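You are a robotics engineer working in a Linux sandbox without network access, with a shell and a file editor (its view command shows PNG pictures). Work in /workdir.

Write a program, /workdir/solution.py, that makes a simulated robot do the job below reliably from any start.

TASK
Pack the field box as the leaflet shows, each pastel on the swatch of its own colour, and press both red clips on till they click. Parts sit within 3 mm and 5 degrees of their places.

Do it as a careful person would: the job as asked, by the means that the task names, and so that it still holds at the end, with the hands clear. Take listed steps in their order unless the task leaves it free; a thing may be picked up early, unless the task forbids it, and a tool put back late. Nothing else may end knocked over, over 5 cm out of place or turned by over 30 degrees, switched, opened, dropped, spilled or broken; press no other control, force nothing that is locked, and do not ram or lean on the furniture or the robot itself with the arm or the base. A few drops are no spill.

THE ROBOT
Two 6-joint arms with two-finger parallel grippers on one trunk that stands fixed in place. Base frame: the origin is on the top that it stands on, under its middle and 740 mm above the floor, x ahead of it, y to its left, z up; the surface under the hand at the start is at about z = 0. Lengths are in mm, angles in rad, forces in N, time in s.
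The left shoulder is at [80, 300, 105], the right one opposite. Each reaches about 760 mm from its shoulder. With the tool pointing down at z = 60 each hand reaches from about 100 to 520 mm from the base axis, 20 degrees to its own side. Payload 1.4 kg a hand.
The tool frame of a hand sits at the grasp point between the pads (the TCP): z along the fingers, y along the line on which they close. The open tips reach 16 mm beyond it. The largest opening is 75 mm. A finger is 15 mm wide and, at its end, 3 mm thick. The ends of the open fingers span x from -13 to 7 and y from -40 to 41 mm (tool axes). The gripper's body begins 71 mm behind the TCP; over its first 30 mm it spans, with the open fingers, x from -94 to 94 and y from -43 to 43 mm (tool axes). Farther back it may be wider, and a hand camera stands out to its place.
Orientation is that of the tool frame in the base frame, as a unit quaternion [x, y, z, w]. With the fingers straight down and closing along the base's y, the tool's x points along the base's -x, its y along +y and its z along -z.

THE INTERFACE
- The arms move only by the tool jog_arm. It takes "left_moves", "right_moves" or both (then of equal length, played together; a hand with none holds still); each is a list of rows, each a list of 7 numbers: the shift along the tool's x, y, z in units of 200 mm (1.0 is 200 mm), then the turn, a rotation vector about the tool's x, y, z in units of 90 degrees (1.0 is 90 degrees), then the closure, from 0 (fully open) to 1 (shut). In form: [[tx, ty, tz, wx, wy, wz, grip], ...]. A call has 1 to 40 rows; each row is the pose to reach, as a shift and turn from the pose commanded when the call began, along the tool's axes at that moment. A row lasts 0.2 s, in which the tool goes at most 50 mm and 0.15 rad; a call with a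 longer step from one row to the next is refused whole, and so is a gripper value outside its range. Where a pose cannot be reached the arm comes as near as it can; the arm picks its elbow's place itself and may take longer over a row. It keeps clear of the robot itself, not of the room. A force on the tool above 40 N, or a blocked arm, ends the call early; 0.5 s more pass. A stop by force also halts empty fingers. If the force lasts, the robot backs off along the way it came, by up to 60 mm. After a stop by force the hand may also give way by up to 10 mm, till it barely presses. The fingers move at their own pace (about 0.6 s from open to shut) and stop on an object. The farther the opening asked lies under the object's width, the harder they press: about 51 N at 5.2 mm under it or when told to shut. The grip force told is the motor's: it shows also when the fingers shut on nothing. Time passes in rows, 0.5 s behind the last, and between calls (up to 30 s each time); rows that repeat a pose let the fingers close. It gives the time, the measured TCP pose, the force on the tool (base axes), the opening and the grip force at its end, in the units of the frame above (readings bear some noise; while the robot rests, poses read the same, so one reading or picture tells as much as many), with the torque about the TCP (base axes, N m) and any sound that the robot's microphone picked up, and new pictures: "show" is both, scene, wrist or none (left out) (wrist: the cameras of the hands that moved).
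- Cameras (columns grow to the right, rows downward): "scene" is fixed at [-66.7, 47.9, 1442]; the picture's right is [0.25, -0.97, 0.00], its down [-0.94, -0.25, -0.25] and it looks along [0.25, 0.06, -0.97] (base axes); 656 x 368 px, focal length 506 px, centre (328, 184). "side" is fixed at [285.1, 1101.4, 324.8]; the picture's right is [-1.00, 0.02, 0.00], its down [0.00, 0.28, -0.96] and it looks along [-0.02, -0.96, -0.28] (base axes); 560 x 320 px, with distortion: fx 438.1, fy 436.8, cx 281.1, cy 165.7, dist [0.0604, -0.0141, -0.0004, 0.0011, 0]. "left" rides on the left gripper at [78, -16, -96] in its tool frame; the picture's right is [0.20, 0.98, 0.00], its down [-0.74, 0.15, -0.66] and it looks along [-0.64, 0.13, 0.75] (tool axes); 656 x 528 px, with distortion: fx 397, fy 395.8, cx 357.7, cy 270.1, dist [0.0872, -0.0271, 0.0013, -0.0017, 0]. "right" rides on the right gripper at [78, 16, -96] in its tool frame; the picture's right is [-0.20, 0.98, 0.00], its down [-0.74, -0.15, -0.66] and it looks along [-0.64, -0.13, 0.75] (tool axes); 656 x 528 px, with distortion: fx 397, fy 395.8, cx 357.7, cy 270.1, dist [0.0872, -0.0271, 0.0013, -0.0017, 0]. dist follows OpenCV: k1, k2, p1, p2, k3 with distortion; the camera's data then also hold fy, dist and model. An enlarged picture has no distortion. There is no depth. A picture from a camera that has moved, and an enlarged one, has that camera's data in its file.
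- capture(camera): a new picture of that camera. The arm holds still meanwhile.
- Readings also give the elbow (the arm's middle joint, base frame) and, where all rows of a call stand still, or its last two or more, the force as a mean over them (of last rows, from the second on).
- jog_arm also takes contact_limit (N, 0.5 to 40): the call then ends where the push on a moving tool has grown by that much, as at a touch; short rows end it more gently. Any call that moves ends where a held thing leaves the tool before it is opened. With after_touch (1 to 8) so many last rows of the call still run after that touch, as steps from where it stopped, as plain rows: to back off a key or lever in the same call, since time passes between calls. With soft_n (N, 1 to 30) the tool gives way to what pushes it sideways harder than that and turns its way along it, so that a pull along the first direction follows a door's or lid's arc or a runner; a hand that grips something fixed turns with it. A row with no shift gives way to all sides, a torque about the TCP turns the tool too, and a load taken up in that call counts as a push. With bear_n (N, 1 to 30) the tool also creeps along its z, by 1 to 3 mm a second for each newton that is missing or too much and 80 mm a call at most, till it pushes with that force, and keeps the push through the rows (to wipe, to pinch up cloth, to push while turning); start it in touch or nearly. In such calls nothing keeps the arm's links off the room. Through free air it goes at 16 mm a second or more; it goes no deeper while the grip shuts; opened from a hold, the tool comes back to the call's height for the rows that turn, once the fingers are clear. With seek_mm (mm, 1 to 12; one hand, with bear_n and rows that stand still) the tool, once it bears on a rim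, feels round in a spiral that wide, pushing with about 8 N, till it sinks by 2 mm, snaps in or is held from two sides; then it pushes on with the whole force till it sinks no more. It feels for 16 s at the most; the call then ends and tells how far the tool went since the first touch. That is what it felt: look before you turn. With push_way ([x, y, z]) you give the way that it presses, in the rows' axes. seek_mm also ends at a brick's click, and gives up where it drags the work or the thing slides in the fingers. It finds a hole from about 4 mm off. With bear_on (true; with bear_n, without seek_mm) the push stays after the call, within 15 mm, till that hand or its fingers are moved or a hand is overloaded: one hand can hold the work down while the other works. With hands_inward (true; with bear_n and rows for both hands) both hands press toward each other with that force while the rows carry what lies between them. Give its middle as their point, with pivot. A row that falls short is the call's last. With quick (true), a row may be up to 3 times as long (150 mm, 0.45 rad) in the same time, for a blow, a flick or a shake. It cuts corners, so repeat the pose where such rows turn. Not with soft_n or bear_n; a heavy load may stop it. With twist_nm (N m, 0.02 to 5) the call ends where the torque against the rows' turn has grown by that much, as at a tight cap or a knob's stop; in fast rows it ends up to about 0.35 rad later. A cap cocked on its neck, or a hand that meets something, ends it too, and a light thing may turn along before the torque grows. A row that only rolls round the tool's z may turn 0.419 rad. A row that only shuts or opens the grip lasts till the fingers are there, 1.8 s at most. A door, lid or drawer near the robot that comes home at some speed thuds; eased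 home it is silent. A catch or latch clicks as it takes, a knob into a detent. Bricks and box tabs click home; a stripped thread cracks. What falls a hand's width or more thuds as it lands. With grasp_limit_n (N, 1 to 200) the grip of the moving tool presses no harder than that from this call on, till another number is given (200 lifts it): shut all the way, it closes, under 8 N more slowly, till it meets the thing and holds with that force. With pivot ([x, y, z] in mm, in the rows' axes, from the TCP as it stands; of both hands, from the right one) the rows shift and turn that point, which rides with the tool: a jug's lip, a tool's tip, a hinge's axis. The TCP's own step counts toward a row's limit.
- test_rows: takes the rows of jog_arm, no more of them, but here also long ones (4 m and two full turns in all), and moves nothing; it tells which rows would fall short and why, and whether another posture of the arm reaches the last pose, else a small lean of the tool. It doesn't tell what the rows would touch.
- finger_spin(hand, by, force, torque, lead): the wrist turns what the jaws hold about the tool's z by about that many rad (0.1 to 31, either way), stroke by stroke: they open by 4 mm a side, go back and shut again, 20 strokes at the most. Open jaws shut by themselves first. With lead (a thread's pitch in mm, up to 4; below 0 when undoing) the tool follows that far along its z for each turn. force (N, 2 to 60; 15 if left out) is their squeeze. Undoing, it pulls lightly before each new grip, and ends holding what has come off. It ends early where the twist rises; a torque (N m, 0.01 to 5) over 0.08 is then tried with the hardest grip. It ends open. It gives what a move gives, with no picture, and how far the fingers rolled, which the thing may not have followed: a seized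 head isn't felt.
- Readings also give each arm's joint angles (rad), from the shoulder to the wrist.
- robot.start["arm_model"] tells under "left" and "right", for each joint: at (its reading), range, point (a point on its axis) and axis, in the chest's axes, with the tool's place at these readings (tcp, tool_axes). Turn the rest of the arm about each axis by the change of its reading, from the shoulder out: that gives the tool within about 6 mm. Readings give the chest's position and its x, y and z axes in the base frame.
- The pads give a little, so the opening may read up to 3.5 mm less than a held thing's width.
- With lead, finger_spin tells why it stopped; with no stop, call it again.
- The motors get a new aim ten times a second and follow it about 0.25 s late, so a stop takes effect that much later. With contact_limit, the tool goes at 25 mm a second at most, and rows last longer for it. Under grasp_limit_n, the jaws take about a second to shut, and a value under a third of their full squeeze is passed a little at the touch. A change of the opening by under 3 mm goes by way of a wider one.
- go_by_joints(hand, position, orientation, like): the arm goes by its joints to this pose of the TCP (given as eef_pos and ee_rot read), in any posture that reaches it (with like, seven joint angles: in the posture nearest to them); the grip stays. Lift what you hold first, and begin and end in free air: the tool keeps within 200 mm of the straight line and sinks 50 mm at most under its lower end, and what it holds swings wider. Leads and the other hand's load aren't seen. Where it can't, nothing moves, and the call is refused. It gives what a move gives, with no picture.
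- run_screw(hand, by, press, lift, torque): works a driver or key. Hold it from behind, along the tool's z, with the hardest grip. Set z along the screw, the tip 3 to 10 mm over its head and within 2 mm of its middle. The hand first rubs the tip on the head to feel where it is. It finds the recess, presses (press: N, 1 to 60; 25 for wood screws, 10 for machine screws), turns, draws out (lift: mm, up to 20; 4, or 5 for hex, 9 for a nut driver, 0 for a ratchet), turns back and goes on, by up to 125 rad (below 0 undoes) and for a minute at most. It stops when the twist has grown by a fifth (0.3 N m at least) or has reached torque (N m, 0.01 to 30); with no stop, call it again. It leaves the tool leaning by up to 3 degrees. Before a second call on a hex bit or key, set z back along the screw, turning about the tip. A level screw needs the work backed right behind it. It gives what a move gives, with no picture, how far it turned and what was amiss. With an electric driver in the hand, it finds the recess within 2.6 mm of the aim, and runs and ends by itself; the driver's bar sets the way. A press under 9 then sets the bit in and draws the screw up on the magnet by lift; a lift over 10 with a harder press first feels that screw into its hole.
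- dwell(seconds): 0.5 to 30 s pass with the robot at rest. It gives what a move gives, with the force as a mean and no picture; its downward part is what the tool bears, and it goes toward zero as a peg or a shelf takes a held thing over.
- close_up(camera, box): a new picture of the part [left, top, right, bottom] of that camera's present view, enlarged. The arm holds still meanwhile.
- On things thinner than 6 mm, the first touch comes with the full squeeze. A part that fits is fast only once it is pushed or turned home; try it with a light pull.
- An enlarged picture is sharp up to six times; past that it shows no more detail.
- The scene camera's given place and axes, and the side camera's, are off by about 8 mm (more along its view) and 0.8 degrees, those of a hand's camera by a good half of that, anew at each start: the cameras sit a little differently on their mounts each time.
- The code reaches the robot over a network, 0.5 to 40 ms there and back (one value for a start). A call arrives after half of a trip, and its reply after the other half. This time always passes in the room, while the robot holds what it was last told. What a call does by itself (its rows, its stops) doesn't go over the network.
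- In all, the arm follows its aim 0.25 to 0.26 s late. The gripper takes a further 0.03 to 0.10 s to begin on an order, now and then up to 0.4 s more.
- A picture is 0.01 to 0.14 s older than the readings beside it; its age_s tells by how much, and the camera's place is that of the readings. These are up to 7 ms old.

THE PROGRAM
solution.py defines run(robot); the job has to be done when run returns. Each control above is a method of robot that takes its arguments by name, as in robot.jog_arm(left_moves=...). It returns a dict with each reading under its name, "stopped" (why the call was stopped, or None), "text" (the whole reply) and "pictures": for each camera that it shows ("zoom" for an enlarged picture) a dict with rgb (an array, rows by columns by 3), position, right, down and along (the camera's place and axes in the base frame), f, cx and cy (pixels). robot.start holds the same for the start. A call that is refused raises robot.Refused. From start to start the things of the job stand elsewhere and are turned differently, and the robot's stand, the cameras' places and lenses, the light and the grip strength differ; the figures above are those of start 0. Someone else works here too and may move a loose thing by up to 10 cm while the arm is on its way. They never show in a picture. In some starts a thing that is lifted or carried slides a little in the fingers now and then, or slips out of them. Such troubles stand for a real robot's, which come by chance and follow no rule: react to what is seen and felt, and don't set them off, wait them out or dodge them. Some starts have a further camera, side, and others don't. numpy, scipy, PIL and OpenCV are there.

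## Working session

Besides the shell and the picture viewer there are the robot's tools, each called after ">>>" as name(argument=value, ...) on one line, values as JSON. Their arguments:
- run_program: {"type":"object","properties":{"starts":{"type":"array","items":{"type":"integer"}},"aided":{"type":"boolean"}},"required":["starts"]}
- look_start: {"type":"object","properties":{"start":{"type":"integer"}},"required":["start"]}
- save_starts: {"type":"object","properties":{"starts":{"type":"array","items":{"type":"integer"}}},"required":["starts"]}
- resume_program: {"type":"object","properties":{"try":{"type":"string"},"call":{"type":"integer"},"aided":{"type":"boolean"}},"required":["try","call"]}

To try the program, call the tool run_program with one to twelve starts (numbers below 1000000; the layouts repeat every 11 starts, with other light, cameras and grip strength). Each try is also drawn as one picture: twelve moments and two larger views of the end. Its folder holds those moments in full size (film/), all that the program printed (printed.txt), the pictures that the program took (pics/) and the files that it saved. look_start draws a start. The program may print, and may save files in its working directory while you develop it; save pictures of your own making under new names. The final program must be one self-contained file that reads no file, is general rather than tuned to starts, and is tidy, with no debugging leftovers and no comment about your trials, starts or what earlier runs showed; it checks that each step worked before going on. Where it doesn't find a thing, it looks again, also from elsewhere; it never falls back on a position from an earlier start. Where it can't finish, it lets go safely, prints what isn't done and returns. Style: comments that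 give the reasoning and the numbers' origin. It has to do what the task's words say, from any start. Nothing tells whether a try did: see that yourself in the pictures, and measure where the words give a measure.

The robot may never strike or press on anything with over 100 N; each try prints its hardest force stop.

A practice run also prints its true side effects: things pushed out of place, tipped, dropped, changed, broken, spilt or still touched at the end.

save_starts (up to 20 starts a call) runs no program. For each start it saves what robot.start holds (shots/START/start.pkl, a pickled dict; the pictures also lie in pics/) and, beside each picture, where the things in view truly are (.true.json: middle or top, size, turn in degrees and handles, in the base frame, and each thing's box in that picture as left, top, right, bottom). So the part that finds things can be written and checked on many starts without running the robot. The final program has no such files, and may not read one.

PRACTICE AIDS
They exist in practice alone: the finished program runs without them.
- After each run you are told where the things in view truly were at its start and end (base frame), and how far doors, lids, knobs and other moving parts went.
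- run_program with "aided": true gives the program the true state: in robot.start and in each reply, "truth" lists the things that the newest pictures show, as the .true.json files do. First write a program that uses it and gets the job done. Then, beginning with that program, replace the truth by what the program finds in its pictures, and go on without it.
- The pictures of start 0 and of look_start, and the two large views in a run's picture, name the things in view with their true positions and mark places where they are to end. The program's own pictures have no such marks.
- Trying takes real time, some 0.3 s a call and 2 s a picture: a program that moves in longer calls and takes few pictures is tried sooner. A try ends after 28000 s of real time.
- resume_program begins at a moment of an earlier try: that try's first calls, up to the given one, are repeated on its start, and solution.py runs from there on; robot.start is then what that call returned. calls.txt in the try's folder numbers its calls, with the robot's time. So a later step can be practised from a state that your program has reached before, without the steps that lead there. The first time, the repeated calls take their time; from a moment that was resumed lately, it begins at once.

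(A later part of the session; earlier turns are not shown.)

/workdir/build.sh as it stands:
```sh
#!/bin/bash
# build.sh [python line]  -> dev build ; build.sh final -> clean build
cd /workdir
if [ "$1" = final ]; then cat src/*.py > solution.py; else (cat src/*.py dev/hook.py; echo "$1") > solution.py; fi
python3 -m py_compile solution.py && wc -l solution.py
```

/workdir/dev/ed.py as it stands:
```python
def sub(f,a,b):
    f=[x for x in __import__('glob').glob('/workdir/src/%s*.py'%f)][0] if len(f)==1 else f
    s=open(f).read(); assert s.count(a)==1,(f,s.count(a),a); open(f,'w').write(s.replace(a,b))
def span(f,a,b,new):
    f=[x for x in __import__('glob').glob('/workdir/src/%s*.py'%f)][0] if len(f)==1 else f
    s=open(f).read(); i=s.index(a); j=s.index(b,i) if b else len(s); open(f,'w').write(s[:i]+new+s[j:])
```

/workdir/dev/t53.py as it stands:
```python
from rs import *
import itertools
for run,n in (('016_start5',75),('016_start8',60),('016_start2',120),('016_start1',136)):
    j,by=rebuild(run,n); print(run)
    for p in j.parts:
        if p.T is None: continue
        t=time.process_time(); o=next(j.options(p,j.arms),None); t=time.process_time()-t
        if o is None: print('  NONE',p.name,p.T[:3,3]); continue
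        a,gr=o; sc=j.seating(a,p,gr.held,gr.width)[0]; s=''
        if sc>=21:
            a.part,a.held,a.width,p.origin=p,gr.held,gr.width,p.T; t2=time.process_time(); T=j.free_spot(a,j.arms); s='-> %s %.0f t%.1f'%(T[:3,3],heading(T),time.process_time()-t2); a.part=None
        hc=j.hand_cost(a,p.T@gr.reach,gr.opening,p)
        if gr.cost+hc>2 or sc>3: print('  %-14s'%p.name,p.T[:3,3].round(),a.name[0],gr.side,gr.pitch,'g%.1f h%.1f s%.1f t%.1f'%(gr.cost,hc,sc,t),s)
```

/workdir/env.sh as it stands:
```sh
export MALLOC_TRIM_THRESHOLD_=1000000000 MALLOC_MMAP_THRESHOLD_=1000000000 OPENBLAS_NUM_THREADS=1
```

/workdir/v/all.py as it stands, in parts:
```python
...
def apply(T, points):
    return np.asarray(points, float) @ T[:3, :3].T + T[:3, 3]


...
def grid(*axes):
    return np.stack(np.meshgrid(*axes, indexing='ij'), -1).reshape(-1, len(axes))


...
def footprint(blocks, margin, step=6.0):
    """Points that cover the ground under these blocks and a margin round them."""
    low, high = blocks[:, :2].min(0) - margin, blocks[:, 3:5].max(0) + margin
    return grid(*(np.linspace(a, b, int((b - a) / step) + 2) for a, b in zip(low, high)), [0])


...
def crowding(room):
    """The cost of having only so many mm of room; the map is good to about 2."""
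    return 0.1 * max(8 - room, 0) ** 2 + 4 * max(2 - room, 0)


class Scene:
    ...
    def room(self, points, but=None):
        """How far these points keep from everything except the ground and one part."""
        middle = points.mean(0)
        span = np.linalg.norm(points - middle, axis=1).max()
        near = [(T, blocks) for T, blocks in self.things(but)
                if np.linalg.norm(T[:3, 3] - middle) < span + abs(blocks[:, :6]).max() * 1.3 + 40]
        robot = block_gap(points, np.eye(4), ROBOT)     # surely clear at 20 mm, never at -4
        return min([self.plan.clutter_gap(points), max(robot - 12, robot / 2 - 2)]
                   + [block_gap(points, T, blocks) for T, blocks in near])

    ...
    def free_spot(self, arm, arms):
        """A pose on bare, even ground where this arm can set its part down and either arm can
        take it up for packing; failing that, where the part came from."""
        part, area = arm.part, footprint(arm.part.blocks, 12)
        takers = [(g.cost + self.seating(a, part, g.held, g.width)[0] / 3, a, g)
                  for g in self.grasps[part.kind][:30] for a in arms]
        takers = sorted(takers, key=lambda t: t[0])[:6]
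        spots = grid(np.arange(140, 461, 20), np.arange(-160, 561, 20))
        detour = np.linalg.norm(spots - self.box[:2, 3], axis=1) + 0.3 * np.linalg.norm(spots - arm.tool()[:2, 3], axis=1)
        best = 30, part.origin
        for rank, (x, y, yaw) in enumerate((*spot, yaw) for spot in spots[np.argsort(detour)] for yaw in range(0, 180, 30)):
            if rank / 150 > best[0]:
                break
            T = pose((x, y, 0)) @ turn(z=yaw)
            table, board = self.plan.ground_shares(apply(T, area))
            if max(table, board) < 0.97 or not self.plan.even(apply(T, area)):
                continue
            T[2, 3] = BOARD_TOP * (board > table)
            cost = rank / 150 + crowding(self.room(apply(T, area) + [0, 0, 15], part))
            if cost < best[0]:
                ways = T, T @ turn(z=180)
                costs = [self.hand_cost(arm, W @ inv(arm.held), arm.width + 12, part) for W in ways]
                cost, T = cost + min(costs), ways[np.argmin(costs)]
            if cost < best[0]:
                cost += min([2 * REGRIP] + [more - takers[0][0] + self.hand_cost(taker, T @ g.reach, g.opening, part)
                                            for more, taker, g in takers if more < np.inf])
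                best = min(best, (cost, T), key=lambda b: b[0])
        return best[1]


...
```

```bash
cd /workdir; . ./env.sh; cat > /tmp/e3.py <<'E'
from ed import *
sub('f',"# surely clear at 20 mm, never at -4","# nearly always clear at 8 mm, never at -22")
sub('f',"max(robot - 12, robot / 2 - 2)","max(robot, 0.4 * robot + 4.8)")
sub('f',"footprint(arm.part.blocks, 12)","footprint(arm.part.blocks, 7)")
sub('f',"spots = grid(np.arange(140, 461, 20), np.arange(-160, 561, 20))","spots = grid(np.arange(130, 491, 15), np.arange(-260, 561, 15))")
sub('f',"            if rank / 150 > best[0]:","            if rank / 300 > best[0]:")
sub('f',"cost = rank / 150 + crowding(self.room(apply(T, area) + [0, 0, 15], part))","cost = rank / 300 + crowding(self.room(apply(T, area) + [0, 0, 12], part) - 3)")
sub('f',"best = 30, part.origin","best = 45, part.origin")
E
PYTHONPATH=dev python3 /tmp/e3.py; ./build.sh ""; cd dev; python3 t53.py | grep -e "->" -e NONE -e start
```

```text
1898 solution.py
016_start5
  purple pastel  [ 449. -173.    6.] r 180 0 g0.0 h0.0 sinf t0.5 -> [325.  10.   8.] 120 t0.5
  green pastel   [607. -48.   0.] r 180 -30 g11.7 h0.0 sinf t0.6 -> [175. 175.   0.] -90 t0.6
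  brown pastel   [472. 153.   8.] l 90 -10 g5.7 h3.2 sinf t2.6 -> [280. 400.   8.] -90 t1.6
  white pastel   [530. -96.   4.] r 0 -20 g2.8 h0.0 sinf t0.3 -> [175. 160.   0.] 90 t0.4
  clip 2         [ 301. -169.    6.] r 90 0 g0.0 h0.0 sinf t0.1 -> [175. 145.   0.] -90 t0.6
016_start8
  pink pastel    [480. -81.   8.] r 0 -10 g0.7 h0.0 sinf t0.5 -> [250. -95.   8.] 90 t3.6
  orange pastel  [606. -91.   1.] r 180 -30 g11.7 h0.0 sinf t0.6 -> [160. 145.   0.] -120 t0.6
  yellow pastel  [ 427. -189.    5.] r 0 0 g0.0 h0.0 sinf t0.8 -> [160. 115.   0.] 90 t0.6
  purple pastel  [  43. -153.    0.] r 180 20 g7.7 h3.3 sinf t4.9 -> [145. 115.   0.] 0 t0.7
  white pastel   [ 476. -139.    8.] r 0 0 g0.0 h0.0 sinf t0.4 -> [250. -95.   8.] 90 t3.6
  clip 1         [ 309. -172.    6.] r 90 0 g0.0 h0.0 sinf t0.1 -> [160.  85.   0.] 90 t0.5
016_start2
  red pastel     [547. -51.   3.] r 0 -20 g5.8 h0.0 sinf t0.5 -> [ 415. -140.    8.] 90 t0.9
  yellow pastel  [396. 110.   8.] l 90 0 g5.0 h0.6 sinf t3.1 -> [235. 340.   8.] -120 t1.4
016_start1
  brown pastel   [577. -73.   0.] r 0 -30 g9.2 h0.0 sinf t0.6 -> [175.  85.   0.] 90 t0.5
  clip 1         [ 364. -173.    8.] r 90 0 g0.0 h0.0 sinf t0.1 -> [130. 175.   0.] -120 t1.0
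```

>>> run_program(starts=[22,23,24,25,26,27,28,29,30,31,32])

```text
start 22: the program ran to its end; ended at 1131 s after 394 calls; force stops 0; side effects: none; picture: runs/019_start22/film.png
truly, at the start (base frame, mm): field box middle [297.0, 200.0, 28.0], turned -90.0 degrees; chunky pastel middle [101.0, 142.0, 9.0], turned -115.0 degrees; chunky pastel middle [529.0, -118.0, 13.0], turned -141.0 degrees; chunky pastel middle [68.0, -122.0, 9.0], turned -10.0 degrees; chunky pastel middle [438.0, -190.0, 17.0], turned 169.0 degrees; chunky pastel middle [343.0, 14.0, 17.0], turned 66.0 degrees; chunky pastel middle [348.0, -70.0, 17.0], turned 179.0 degrees; chunky pastel middle [462.0, -120.0, 17.0], turned -45.0 degrees; chunky pastel middle [260.0, -95.0, 17.0], turned 122.0 degrees; chunky pastel middle [454.0, -13.0, 17.0], turned -41.0 degrees; chunky pastel middle [133.0, 61.0, 9.0], turned 129.0 degrees; chunky pastel middle [491.0, 101.0, 17.0], turned -64.0 degrees; chunky pastel middle [153.0, -61.0, 9.0], turned -86.0 degrees; foam-lined cover middle [183.0, 495.0, 21.0], turned -44.0 degrees; foam-lined cover middle [355.0, 450.0, 22.0], turned 0.0 degrees; foam-lined cover middle [463.0, 450.0, 22.0], turned 0.0 degrees
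truly, at the end (base frame, mm): field box middle [297.0, 200.0, 28.0], turned -90.0 degrees; chunky pastel middle [347.0, 291.0, 29.0], turned -91.0 degrees; chunky pastel middle [314.0, 291.0, 29.0], turned -91.0 degrees; chunky pastel middle [281.0, 291.0, 29.0], turned -91.0 degrees; chunky pastel middle [248.0, 291.0, 29.0], turned 90.0 degrees; chunky pastel middle [346.0, 199.0, 29.0], turned 90.0 degrees; chunky pastel middle [314.0, 199.0, 29.0], turned 90.0 degrees; chunky pastel middle [247.0, 199.0, 29.0], turned 89.0 degrees; chunky pastel middle [347.0, 107.0, 29.0], turned -92.0 degrees; chunky pastel middle [313.0, 107.0, 29.0], turned 89.0 degrees; chunky pastel middle [279.0, 107.0, 29.0], turned -90.0 degrees; chunky pastel middle [247.0, 107.0, 29.0], turned -89.0 degrees; foam-lined cover middle [296.0, 292.0, 51.0], turned 90.0 degrees; foam-lined cover middle [296.0, 199.0, 51.0], turned 90.0 degrees; foam-lined cover middle [297.0, 107.0, 51.0], turned -90.0 degrees; divider middle [297.0, 246.0, 32.0], turned -90.0 degrees
not done: []
calls 394 real 1390 cpu 149

start 23: the program ran to its end; ended at 1138 s after 409 calls; force stops 0; side effects: none; picture: runs/019_start23/film.png
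truly, at the start (base frame, mm): field box middle [297.0, 200.0, 28.0], turned -90.0 degrees; chunky pastel middle [116.0, 53.0, 9.0], turned 161.0 degrees; chunky pastel middle [655.0, -69.0, 9.0], turned -120.0 degrees; chunky pastel middle [313.0, -8.0, 17.0], turned -93.0 degrees; chunky pastel middle [494.0, 24.0, 17.0], turned 133.0 degrees; chunky pastel middle [475.0, 120.0, 17.0], turned 69.0 degrees; chunky pastel middle [369.0, 22.0, 17.0], turned -6.0 degrees; chunky pastel middle [168.0, -40.0, 9.0], turned -97.0 degrees; chunky pastel middle [177.0, 167.0, 9.0], turned 105.0 degrees; chunky pastel middle [266.0, -1.0, 17.0], turned 64.0 degrees; chunky pastel middle [239.0, -77.0, 17.0], turned -81.0 degrees; chunky pastel middle [576.0, -61.0, 9.0], turned -17.0 degrees; chunky pastel middle [194.0, -145.0, 16.0], turned -146.0 degrees; foam-lined cover middle [177.0, 455.0, 20.0], turned -131.0 degrees; foam-lined cover middle [355.0, 450.0, 22.0], turned 0.0 degrees; foam-lined cover middle [463.0, 450.0, 22.0], turned 0.0 degrees
truly, at the end (base frame, mm): field box middle [297.0, 200.0, 28.0], turned -90.0 degrees; chunky pastel middle [346.0, 293.0, 29.0], turned 90.0 degrees; chunky pastel middle [314.0, 291.0, 29.0], turned -91.0 degrees; chunky pastel middle [280.0, 291.0, 29.0], turned -90.0 degrees; chunky pastel middle [347.0, 199.0, 29.0], turned 90.0 degrees; chunky pastel middle [313.0, 199.0, 29.0], turned -91.0 degrees; chunky pastel middle [280.0, 199.0, 29.0], turned -91.0 degrees; chunky pastel middle [248.0, 199.0, 29.0], turned -91.0 degrees; chunky pastel middle [346.0, 107.0, 29.0], turned 90.0 degrees; chunky pastel middle [313.0, 107.0, 29.0], turned -91.0 degrees; chunky pastel middle [281.0, 109.0, 29.0], turned 89.0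 degrees; foam-lined cover middle [296.0, 200.0, 51.0], turned -90.0 degrees; foam-lined cover middle [297.0, 292.0, 51.0], turned 90.0 degrees; foam-lined cover middle [297.0, 108.0, 51.0], turned -90.0 degrees; divider middle [297.0, 246.0, 32.0], turned -90.0 degrees; divider middle [297.0, 154.0, 32.0], turned 90.0 degrees
trying anew: the left arm was stopped: out of reach
trying anew: the clip 1 is not where it was
not done: []
calls 409 real 1404 cpu 170

start 24: the program ran to its end; ended at 1250 s after 471 calls; force stops 0; side effects: none; picture: runs/019_start24/film.png
truly, at the start (base frame, mm): field box middle [239.0, 104.0, 33.0], turned 176.0 degrees; chunky pastel middle [400.0, 111.0, 17.0], turned -94.0 degrees; chunky pastel middle [457.0, -8.0, 17.0], turned -90.0 degrees; chunky pastel middle [553.0, -50.0, 9.0], turned -180.0 degrees; chunky pastel middle [179.0, -132.0, 9.0], turned 79.0 degrees; chunky pastel middle [491.0, 199.0, 17.0], turned -57.0 degrees; chunky pastel middle [330.0, -9.0, 17.0], turned 80.0 degrees; chunky pastel middle [500.0, 36.0, 17.0], turned 105.0 degrees; chunky pastel middle [488.0, -176.0, 17.0], turned 143.0 degrees; chunky pastel middle [256.0, -13.0, 17.0], turned 48.0 degrees; chunky pastel middle [377.0, -72.0, 17.0], turned -169.0 degrees; chunky pastel middle [288.0, -95.0, 17.0], turned -67.0 degrees; chunky pastel middle [473.0, -102.0, 17.0], turned -150.0 degrees; foam-lined cover middle [332.0, 281.0, 22.0], turned 90.0 degrees; foam-lined cover middle [355.0, 450.0, 22.0], turned 0.0 degrees; foam-lined cover middle [463.0, 450.0, 22.0], turned 0.0 degrees
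truly, at the end (base frame, mm): field box middle [235.0, 97.0, 27.0], turned 173.0 degrees; chunky pastel middle [324.0, 68.0, 28.0], turned 174.0 degrees; chunky pastel middle [333.0, 134.0, 28.0], turned 173.0 degrees; chunky pastel middle [229.0, 48.0, 27.0], turned -8.0 degrees; chunky pastel middle [233.0, 80.0, 27.0], turned 172.0 degrees; chunky pastel middle [238.0, 113.0, 27.0], turned -7.0 degrees; chunky pastel middle [242.0, 147.0, 27.0], turned 173.0 degrees; chunky pastel middle [138.0, 60.0, 26.0], turned 172.0 degrees; chunky pastel middle [143.0, 93.0, 26.0], turned 173.0 degrees; chunky pastel middle [146.0, 125.0, 26.0], turned 173.0 degrees; foam-lined cover middle [144.0, 108.0, 48.0], turned -8.0 degrees; foam-lined cover middle [325.0, 84.0, 51.0], turned -8.0 degrees; foam-lined cover middle [235.0, 97.0, 50.0], turned -8.0 degrees; divider middle [190.0, 103.0, 29.0], turned -7.0 degrees; divider middle [281.0, 91.0, 31.0], turned 173.0 degrees; spring clip middle [189.0, 103.0, 47.0], turned 173.0 degrees
trying anew: the black pastel is not where it was
not done: []
calls 471 real 1494 cpu 194

start 25: the program ran to its end; ended at 1171 s after 476 calls; force stops 0; side effects: none; picture: runs/019_start25/film.png
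truly, at the start (base frame, mm): field box middle [297.0, 200.0, 28.0], turned -90.0 degrees; chunky pastel middle [350.0, -90.0, 17.0], turned 35.0 degrees; chunky pastel middle [177.0, 10.0, 8.0], turned 88.0 degrees; chunky pastel middle [93.0, 147.0, 9.0], turned -78.0 degrees; chunky pastel middle [435.0, -156.0, 17.0], turned -3.0 degrees; chunky pastel middle [348.0, 19.0, 17.0], turned 150.0 degrees; chunky pastel middle [442.0, -100.0, 17.0], turned -100.0 degrees; chunky pastel middle [481.0, 84.0, 17.0], turned -148.0 degrees; chunky pastel middle [319.0, -142.0, 17.0], turned 1.0 degrees; chunky pastel middle [510.0, -28.0, 17.0], turned -96.0 degrees; chunky pastel middle [148.0, 163.0, 9.0], turned 77.0 degrees; chunky pastel middle [451.0, -8.0, 17.0], turned 94.0 degrees; chunky pastel middle [183.0, -86.0, 14.0], turned -154.0 degrees; foam-lined cover middle [176.0, 476.0, 20.0], turned 13.0 degrees; foam-lined cover middle [355.0, 450.0, 22.0], turned 0.0 degrees; foam-lined cover middle [463.0, 450.0, 22.0], turned 0.0 degrees
truly, at the end (base frame, mm): field box middle [297.0, 200.0, 28.0], turned -90.0 degrees; chunky pastel middle [348.0, 291.0, 29.0], turned 90.0 degrees; chunky pastel middle [314.0, 291.0, 28.0], turned 89.0 degrees; chunky pastel middle [280.0, 293.0, 29.0], turned -89.0 degrees; chunky pastel middle [248.0, 292.0, 29.0], turned -90.0 degrees; chunky pastel middle [347.0, 199.0, 29.0], turned 89.0 degrees; chunky pastel middle [314.0, 199.0, 29.0], turned -90.0 degrees; chunky pastel middle [281.0, 200.0, 29.0], turned 91.0 degrees; chunky pastel middle [248.0, 200.0, 29.0], turned -90.0 degrees; chunky pastel middle [347.0, 107.0, 29.0], turned -90.0 degrees; chunky pastel middle [313.0, 107.0, 29.0], turned 90.0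 degrees; chunky pastel middle [280.0, 107.0, 29.0], turned 91.0 degrees; chunky pastel middle [247.0, 107.0, 29.0], turned -90.0 degrees; foam-lined cover middle [298.0, 107.0, 51.0], turned -90.0 degrees; foam-lined cover middle [297.0, 292.0, 51.0], turned 90.0 degrees; foam-lined cover middle [296.0, 200.0, 51.0], turned 90.0 degrees
trying anew: the orange pastel is not where it was
not done: []
calls 476 real 1470 cpu 167

start 26: the program ran to its end; ended at 1189 s after 433 calls; force stops 0; side effects: none; picture: runs/019_start26/film.png
truly, at the start (base frame, mm): field box middle [297.0, 200.0, 28.0], turned -90.0 degrees; chunky pastel middle [240.0, -107.0, 17.0], turned -164.0 degrees; chunky pastel middle [409.0, 252.0, 17.0], turned -92.0 degrees; chunky pastel middle [114.0, 131.0, 9.0], turned -18.0 degrees; chunky pastel middle [150.0, -80.0, 9.0], turned -65.0 degrees; chunky pastel middle [332.0, -85.0, 17.0], turned -157.0 degrees; chunky pastel middle [603.0, -93.0, 9.0], turned 68.0 degrees; chunky pastel middle [457.0, -1.0, 17.0], turned -25.0 degrees; chunky pastel middle [69.0, -139.0, 9.0], turned -128.0 degrees; chunky pastel middle [248.0, 24.0, 17.0], turned -159.0 degrees; chunky pastel middle [87.0, 51.0, 9.0], turned 150.0 degrees; chunky pastel middle [491.0, 257.0, 17.0], turned 154.0 degrees; chunky pastel middle [450.0, -220.0, 13.0], turned -135.0 degrees; foam-lined cover middle [247.0, 450.0, 22.0], turned 0.0 degrees; foam-lined cover middle [355.0, 450.0, 22.0], turned 0.0 degrees; foam-lined cover middle [463.0, 450.0, 22.0], turned 0.0 degrees
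truly, at the end (base frame, mm): field box middle [297.0, 200.0, 28.0], turned -90.0 degrees; chunky pastel middle [347.0, 291.0, 29.0], turned -90.0 degrees; chunky pastel middle [281.0, 291.0, 29.0], turned -91.0 degrees; chunky pastel middle [247.0, 292.0, 29.0], turned -90.0 degrees; chunky pastel middle [347.0, 199.0, 29.0], turned -89.0 degrees; chunky pastel middle [314.0, 199.0, 29.0], turned 89.0 degrees; chunky pastel middle [347.0, 109.0, 29.0], turned -88.0 degrees; chunky pastel middle [314.0, 108.0, 29.0], turned 89.0 degrees; chunky pastel middle [281.0, 107.0, 29.0], turned 90.0 degrees; chunky pastel middle [248.0, 107.0, 29.0], turned -90.0 degrees; foam-lined cover middle [297.0, 291.0, 51.0], turned 90.0 degrees; foam-lined cover middle [297.0, 200.0, 51.0], turned 90.0 degrees; foam-lined cover middle [297.0, 108.0, 51.0], turned -90.0 degrees; divider middle [297.0, 154.0, 32.0], turned 90.0 degrees; divider middle [298.0, 246.0, 32.0], turned -90.0 degrees; spring clip middle [297.0, 154.0, 49.0], turned 90.0 degrees
trying anew: no grip on the clip 2 serves to pack it
not done: []
calls 433 real 1434 cpu 172

start 27: the program ran to its end; ended at 1306 s after 625 calls; force stops 0; side effects: none; picture: runs/019_start27/film.png
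truly, at the start (base frame, mm): field box middle [297.0, 200.0, 28.0], turned -90.0 degrees; chunky pastel middle [43.0, 119.0, 9.0], turned 89.0 degrees; chunky pastel middle [457.0, -8.0, 17.0], turned -90.0 degrees; chunky pastel middle [342.0, -90.0, 17.0], turned -48.0 degrees; chunky pastel middle [90.0, -114.0, 9.0], turned 127.0 degrees; chunky pastel middle [605.0, -55.0, 9.0], turned 9.0 degrees; chunky pastel middle [280.0, -31.0, 17.0], turned -51.0 degrees; chunky pastel middle [201.0, -13.0, 17.0], turned -24.0 degrees; chunky pastel middle [445.0, -178.0, 17.0], turned 52.0 degrees; chunky pastel middle [529.0, -101.0, 13.0], turned 176.0 degrees; chunky pastel middle [488.0, 72.0, 17.0], turned 76.0 degrees; chunky pastel middle [468.0, 148.0, 17.0], turned 96.0 degrees; chunky pastel middle [110.0, 154.0, 9.0], turned 129.0 degrees; foam-lined cover middle [162.0, 469.0, 20.0], turned -61.0 degrees; foam-lined cover middle [355.0, 450.0, 22.0], turned 0.0 degrees; foam-lined cover middle [463.0, 450.0, 22.0], turned 0.0 degrees
truly, at the end (base frame, mm): field box middle [298.0, 200.0, 28.0], turned -90.0 degrees; chunky pastel middle [347.0, 291.0, 29.0], turned 89.0 degrees; chunky pastel middle [314.0, 291.0, 29.0], turned -91.0 degrees; chunky pastel middle [281.0, 291.0, 29.0], turned -90.0 degrees; chunky pastel middle [249.0, 291.0, 29.0], turned 90.0 degrees; chunky pastel middle [348.0, 199.0, 29.0], turned 89.0 degrees; chunky pastel middle [313.0, 200.0, 29.0], turned 90.0 degrees; chunky pastel middle [282.0, 199.0, 29.0], turned -91.0 degrees; chunky pastel middle [248.0, 199.0, 29.0], turned 89.0 degrees; chunky pastel middle [348.0, 108.0, 28.0], turned 90.0 degrees; chunky pastel middle [315.0, 109.0, 29.0], turned -90.0 degrees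; chunky pastel middle [281.0, 109.0, 29.0], turned 90.0 degrees; chunky pastel middle [250.0, 108.0, 29.0], turned 90.0 degrees; foam-lined cover middle [298.0, 201.0, 51.0], turned 90.0 degrees; foam-lined cover middle [298.0, 108.0, 51.0], turned -90.0 degrees; foam-lined cover middle [297.0, 293.0, 51.0], turned 90.0 degrees
trying anew: the left arm was stopped: out of reach
trying anew: the left arm was stopped: stopped in row 9 (left hand): the held thing left the tool; the commanded pose is now the measured one
trying anew: the right arm was stopped: stopped in row 9 (right hand): the held thing left the tool; the commanded pose is now the measured one
not done: []
calls 625 real 1596 cpu 209

start 28: the program ran to its end; ended at 1121 s after 394 calls; force stops 0; side effects: none; picture: runs/019_start28/film.png
truly, at the start (base frame, mm): field box middle [297.0, 200.0, 28.0], turned -90.0 degrees; chunky pastel middle [383.0, 10.0, 17.0], turned -139.0 degrees; chunky pastel middle [494.0, -4.0, 17.0], turned -84.0 degrees; chunky pastel middle [620.0, -113.0, 9.0], turned -81.0 degrees; chunky pastel middle [452.0, -198.0, 17.0], turned -108.0 degrees; chunky pastel middle [281.0, -14.0, 17.0], turned -109.0 degrees; chunky pastel middle [375.0, -100.0, 17.0], turned 78.0 degrees; chunky pastel middle [281.0, -114.0, 17.0], turned 54.0 degrees; chunky pastel middle [157.0, 106.0, 9.0], turned -122.0 degrees; chunky pastel middle [478.0, 77.0, 17.0], turned -133.0 degrees; chunky pastel middle [126.0, 2.0, 9.0], turned 27.0 degrees; chunky pastel middle [110.0, -128.0, 9.0], turned -143.0 degrees; chunky pastel middle [221.0, -9.0, 17.0], turned 26.0 degrees; foam-lined cover middle [190.0, 473.0, 21.0], turned -78.0 degrees; foam-lined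 cover middle [355.0, 450.0, 22.0], turned 0.0 degrees; foam-lined cover middle [463.0, 450.0, 22.0], turned 0.0 degrees
truly, at the end (base frame, mm): field box middle [304.0, 217.0, 28.0], turned -92.0 degrees; chunky pastel middle [357.0, 306.0, 29.0], turned -92.0 degrees; chunky pastel middle [324.0, 308.0, 29.0], turned -92.0 degrees; chunky pastel middle [290.0, 309.0, 29.0], turned -92.0 degrees; chunky pastel middle [257.0, 310.0, 29.0], turned 87.0 degrees; chunky pastel middle [353.0, 215.0, 29.0], turned 88.0 degrees; chunky pastel middle [288.0, 217.0, 29.0], turned 87.0 degrees; chunky pastel middle [254.0, 218.0, 29.0], turned 88.0 degrees; chunky pastel middle [350.0, 122.0, 29.0], turned -93.0 degrees; chunky pastel middle [317.0, 125.0, 29.0], turned -93.0 degrees; chunky pastel middle [285.0, 126.0, 29.0], turned 88.0 degrees; chunky pastel middle [251.0, 125.0, 29.0], turned 88.0 degrees; foam-lined cover middle [301.0, 126.0, 51.0], turned 88.0 degrees; foam-lined cover middle [307.0, 308.0, 51.0], turned 88.0 degrees; foam-lined cover middle [305.0, 218.0, 51.0], turned 88.0 degrees; divider middle [305.0, 263.0, 32.0], turned -92.0 degrees
trying anew: the divider 2 does not sit right
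not done: []
calls 394 real 1391 cpu 152

start 29: the program ran to its end; ended at 1014 s after 361 calls; force stops 0; side effects: none; picture: runs/019_start29/film.png
truly, at the start (base frame, mm): field box middle [297.0, 200.0, 28.0], turned -90.0 degrees; chunky pastel middle [291.0, -2.0, 17.0], turned -23.0 degrees; chunky pastel middle [477.0, 9.0, 17.0], turned -90.0 degrees; chunky pastel middle [495.0, 98.0, 17.0], turned 145.0 degrees; chunky pastel middle [110.0, 73.0, 9.0], turned -106.0 degrees; chunky pastel middle [572.0, -89.0, 9.0], turned 114.0 degrees; chunky pastel middle [401.0, -53.0, 17.0], turned 67.0 degrees; chunky pastel middle [318.0, -74.0, 17.0], turned -35.0 degrees; chunky pastel middle [484.0, 159.0, 17.0], turned -156.0 degrees; chunky pastel middle [244.0, -135.0, 17.0], turned -46.0 degrees; chunky pastel middle [95.0, -6.0, 9.0], turned -22.0 degrees; chunky pastel middle [488.0, -161.0, 17.0], turned -92.0 degrees; chunky pastel middle [118.0, 168.0, 9.0], turned -63.0 degrees; foam-lined cover middle [168.0, 454.0, 19.0], turned 14.0 degrees; foam-lined cover middle [355.0, 450.0, 22.0], turned 0.0 degrees; foam-lined cover middle [463.0, 450.0, 22.0], turned 0.0 degrees
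truly, at the end (base frame, mm): field box middle [297.0, 200.0, 28.0], turned -90.0 degrees; chunky pastel middle [347.0, 291.0, 29.0], turned -90.0 degrees; chunky pastel middle [314.0, 291.0, 29.0], turned -91.0 degrees; chunky pastel middle [281.0, 291.0, 29.0], turned 90.0 degrees; chunky pastel middle [248.0, 291.0, 29.0], turned -90.0 degrees; chunky pastel middle [347.0, 200.0, 29.0], turned -91.0 degrees; chunky pastel middle [312.0, 199.0, 29.0], turned 90.0 degrees; chunky pastel middle [280.0, 199.0, 29.0], turned -90.0 degrees; chunky pastel middle [247.0, 199.0, 29.0], turned 89.0 degrees; chunky pastel middle [346.0, 107.0, 29.0], turned -89.0 degrees; chunky pastel middle [313.0, 108.0, 29.0], turned 90.0 degrees; chunky pastel middle [281.0, 107.0, 29.0], turned 90.0 degrees; chunky pastel middle [248.0, 109.0, 29.0], turned -90.0 degrees; foam-lined cover middle [296.0, 199.0, 51.0], turned 90.0 degrees; foam-lined cover middle [297.0, 292.0, 51.0], turned 90.0 degrees; foam-lined cover middle [297.0, 108.0, 51.0], turned -90.0 degrees
not done: []
calls 361 real 1300 cpu 136

start 30: the program ran to its end; ended at 1204 s after 418 calls; force stops 0; side effects: none; picture: runs/019_start30/film.png
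truly, at the start (base frame, mm): field box middle [297.0, 200.0, 28.0], turned -90.0 degrees; chunky pastel middle [413.0, -194.0, 17.0], turned 87.0 degrees; chunky pastel middle [595.0, -106.0, 9.0], turned -109.0 degrees; chunky pastel middle [219.0, -25.0, 17.0], turned -166.0 degrees; chunky pastel middle [471.0, -92.0, 17.0], turned 148.0 degrees; chunky pastel middle [166.0, -121.0, 9.0], turned 15.0 degrees; chunky pastel middle [366.0, -3.0, 17.0], turned -58.0 degrees; chunky pastel middle [459.0, -6.0, 17.0], turned -7.0 degrees; chunky pastel middle [35.0, -149.0, 9.0], turned 170.0 degrees; chunky pastel middle [464.0, -148.0, 17.0], turned -22.0 degrees; chunky pastel middle [302.0, -93.0, 17.0], turned -5.0 degrees; chunky pastel middle [140.0, 216.0, 9.0], turned -38.0 degrees; chunky pastel middle [74.0, 75.0, 9.0], turned 168.0 degrees; foam-lined cover middle [228.0, 585.0, 22.0], turned 159.0 degrees; foam-lined cover middle [355.0, 450.0, 22.0], turned 0.0 degrees; foam-lined cover middle [463.0, 450.0, 22.0], turned 0.0 degrees
truly, at the end (base frame, mm): field box middle [297.0, 200.0, 28.0], turned -90.0 degrees; chunky pastel middle [346.0, 292.0, 29.0], turned 89.0 degrees; chunky pastel middle [314.0, 291.0, 29.0], turned -91.0 degrees; chunky pastel middle [280.0, 291.0, 29.0], turned -91.0 degrees; chunky pastel middle [247.0, 292.0, 29.0], turned 89.0 degrees; chunky pastel middle [347.0, 199.0, 29.0], turned 90.0 degrees; chunky pastel middle [314.0, 199.0, 29.0], turned 89.0 degrees; chunky pastel middle [280.0, 199.0, 29.0], turned -90.0 degrees; chunky pastel middle [248.0, 200.0, 29.0], turned 89.0 degrees; chunky pastel middle [347.0, 107.0, 29.0], turned -89.0 degrees; chunky pastel middle [313.0, 107.0, 29.0], turned -90.0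 degrees; chunky pastel middle [280.0, 107.0, 29.0], turned -90.0 degrees; chunky pastel middle [248.0, 107.0, 29.0], turned 90.0 degrees; foam-lined cover middle [297.0, 291.0, 51.0], turned -90.0 degrees; foam-lined cover middle [296.0, 199.0, 51.0], turned 90.0 degrees; foam-lined cover middle [296.0, 107.0, 51.0], turned -90.0 degrees
not done: []
calls 418 real 1387 cpu 145

start 31: the program ran to its end; ended at 1129 s after 404 calls; force stops 0; side effects: none; picture: runs/019_start31/film.png
truly, at the start (base frame, mm): field box middle [297.0, 200.0, 28.0], turned -90.0 degrees; chunky pastel middle [393.0, -10.0, 17.0], turned 156.0 degrees; chunky pastel middle [485.0, 157.0, 17.0], turned -164.0 degrees; chunky pastel middle [145.0, 190.0, 9.0], turned -58.0 degrees; chunky pastel middle [126.0, -85.0, 9.0], turned 172.0 degrees; chunky pastel middle [521.0, -156.0, 14.0], turned 166.0 degrees; chunky pastel middle [450.0, -38.0, 17.0], turned 92.0 degrees; chunky pastel middle [307.0, -35.0, 17.0], turned 9.0 degrees; chunky pastel middle [563.0, -89.0, 9.0], turned -37.0 degrees; chunky pastel middle [105.0, 73.0, 9.0], turned 75.0 degrees; chunky pastel middle [450.0, -198.0, 17.0], turned -113.0 degrees; chunky pastel middle [479.0, 59.0, 17.0], turned -58.0 degrees; chunky pastel middle [166.0, -28.0, 9.0], turned 144.0 degrees; foam-lined cover middle [189.0, 494.0, 21.0], turned -56.0 degrees; foam-lined cover middle [355.0, 450.0, 22.0], turned 0.0 degrees; foam-lined cover middle [463.0, 450.0, 22.0], turned 0.0 degrees
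truly, at the end (base frame, mm): field box middle [297.0, 200.0, 28.0], turned -90.0 degrees; chunky pastel middle [346.0, 291.0, 29.0], turned 89.0 degrees; chunky pastel middle [313.0, 292.0, 29.0], turned 90.0 degrees; chunky pastel middle [281.0, 293.0, 29.0], turned -91.0 degrees; chunky pastel middle [247.0, 291.0, 29.0], turned 89.0 degrees; chunky pastel middle [347.0, 201.0, 29.0], turned -90.0 degrees; chunky pastel middle [314.0, 199.0, 29.0], turned 90.0 degrees; chunky pastel middle [280.0, 200.0, 29.0], turned 89.0 degrees; chunky pastel middle [248.0, 199.0, 29.0], turned -91.0 degrees; chunky pastel middle [346.0, 107.0, 29.0], turned 89.0 degrees; chunky pastel middle [313.0, 109.0, 29.0], turned 89.0 degrees; chunky pastel middle [281.0, 107.0, 29.0], turned -89.0 degrees; chunky pastel middle [248.0, 107.0, 29.0], turned 90.0 degrees; foam-lined cover middle [297.0, 201.0, 51.0], turned 90.0 degrees; foam-lined cover middle [297.0, 292.0, 51.0], turned 90.0 degrees; foam-lined cover middle [297.0, 108.0, 51.0], turned -90.0 degrees
not done: []
calls 404 real 1410 cpu 144

start 32: the program ran to its end; ended at 1050 s after 391 calls; force stops 0; side effects: none; picture: runs/019_start32/film.png
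truly, at the start (base frame, mm): field box middle [297.0, 200.0, 28.0], turned -90.0 degrees; chunky pastel middle [494.0, 220.0, 17.0], turned -172.0 degrees; chunky pastel middle [454.0, -55.0, 17.0], turned -43.0 degrees; chunky pastel middle [485.0, 151.0, 17.0], turned -133.0 degrees; chunky pastel middle [477.0, 57.0, 17.0], turned -131.0 degrees; chunky pastel middle [227.0, -7.0, 17.0], turned 85.0 degrees; chunky pastel middle [381.0, -88.0, 17.0], turned 41.0 degrees; chunky pastel middle [467.0, -168.0, 17.0], turned -170.0 degrees; chunky pastel middle [108.0, 2.0, 9.0], turned 85.0 degrees; chunky pastel middle [136.0, 102.0, 9.0], turned 64.0 degrees; chunky pastel middle [346.0, -29.0, 17.0], turned 13.0 degrees; chunky pastel middle [138.0, -64.0, 9.0], turned 23.0 degrees; chunky pastel middle [177.0, -126.0, 13.0], turned -139.0 degrees; foam-lined cover middle [172.0, 488.0, 20.0], turned 90.0 degrees; foam-lined cover middle [355.0, 450.0, 22.0], turned 0.0 degrees; foam-lined cover middle [463.0, 450.0, 22.0], turned 0.0 degrees
truly, at the end (base frame, mm): field box middle [297.0, 200.0, 28.0], turned -90.0 degrees; chunky pastel middle [347.0, 292.0, 29.0], turned -91.0 degrees; chunky pastel middle [314.0, 292.0, 29.0], turned 90.0 degrees; chunky pastel middle [281.0, 292.0, 29.0], turned -90.0 degrees; chunky pastel middle [248.0, 292.0, 29.0], turned 89.0 degrees; chunky pastel middle [347.0, 199.0, 29.0], turned 90.0 degrees; chunky pastel middle [313.0, 199.0, 29.0], turned -90.0 degrees; chunky pastel middle [280.0, 199.0, 29.0], turned 90.0 degrees; chunky pastel middle [247.0, 199.0, 29.0], turned 89.0 degrees; chunky pastel middle [346.0, 107.0, 29.0], turned 89.0 degrees; chunky pastel middle [315.0, 108.0, 29.0], turned -90.0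 degrees; chunky pastel middle [280.0, 107.0, 29.0], turned 90.0 degrees; chunky pastel middle [248.0, 109.0, 29.0], turned 91.0 degrees; foam-lined cover middle [297.0, 200.0, 51.0], turned 90.0 degrees; foam-lined cover middle [297.0, 293.0, 51.0], turned 90.0 degrees; foam-lined cover middle [296.0, 108.0, 51.0], turned -90.0 degrees
not done: []
calls 391 real 1344 cpu 135
```

```bash
cd /workdir; ls; wc -l src/*; ls runs 2>/dev/null | tail; cat build.sh; cat dev/ov.sh
```

```text
__pycache__
build.sh
dev
env.sh
mont.py
pics
runs
shots
solution.py
src
start0
v
   86 src/a_geom.py
  162 src/b_kit.py
  253 src/c_fit.py
  293 src/d_find.py
  271 src/e_arm.py
  162 src/f_plan.py
  163 src/g_job.py
  393 src/h_work.py
 1783 total
019_start23
019_start24
019_start25
019_start26
019_start27
019_start28
019_start29
019_start30
019_start31
019_start32
#!/bin/bash
# build.sh [python line]  -> dev build ; build.sh final -> clean build
cd /workdir
if [ "$1" = final ]; then cat src/*.py > solution.py; else (cat src/*.py dev/hook.py; echo "$1") > solution.py; fi
python3 -m py_compile solution.py && wc -l solution.py
#!/bin/bash
# overview of a run: setbacks, surveys with missing parts, sounds, doubtful seats
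for r in "$@"; do for d in /workdir/runs/$r*; do echo "== $(basename $d) $(tail -2 $d/printed.txt | tr '\n' ' ' | cut -c1-150)"; awk '/SETBACK|SOUND|Traceback|Error|MISSED|HUNT/ {print substr($0,1,110)} /survey box/ && !/missing \[\]/ && !/divider 1.*divider 2.*pink/ {print substr($0,1,140)} /SEATED/ {if ($NF>1.9) print}' $d/trace.txt; done; done
```

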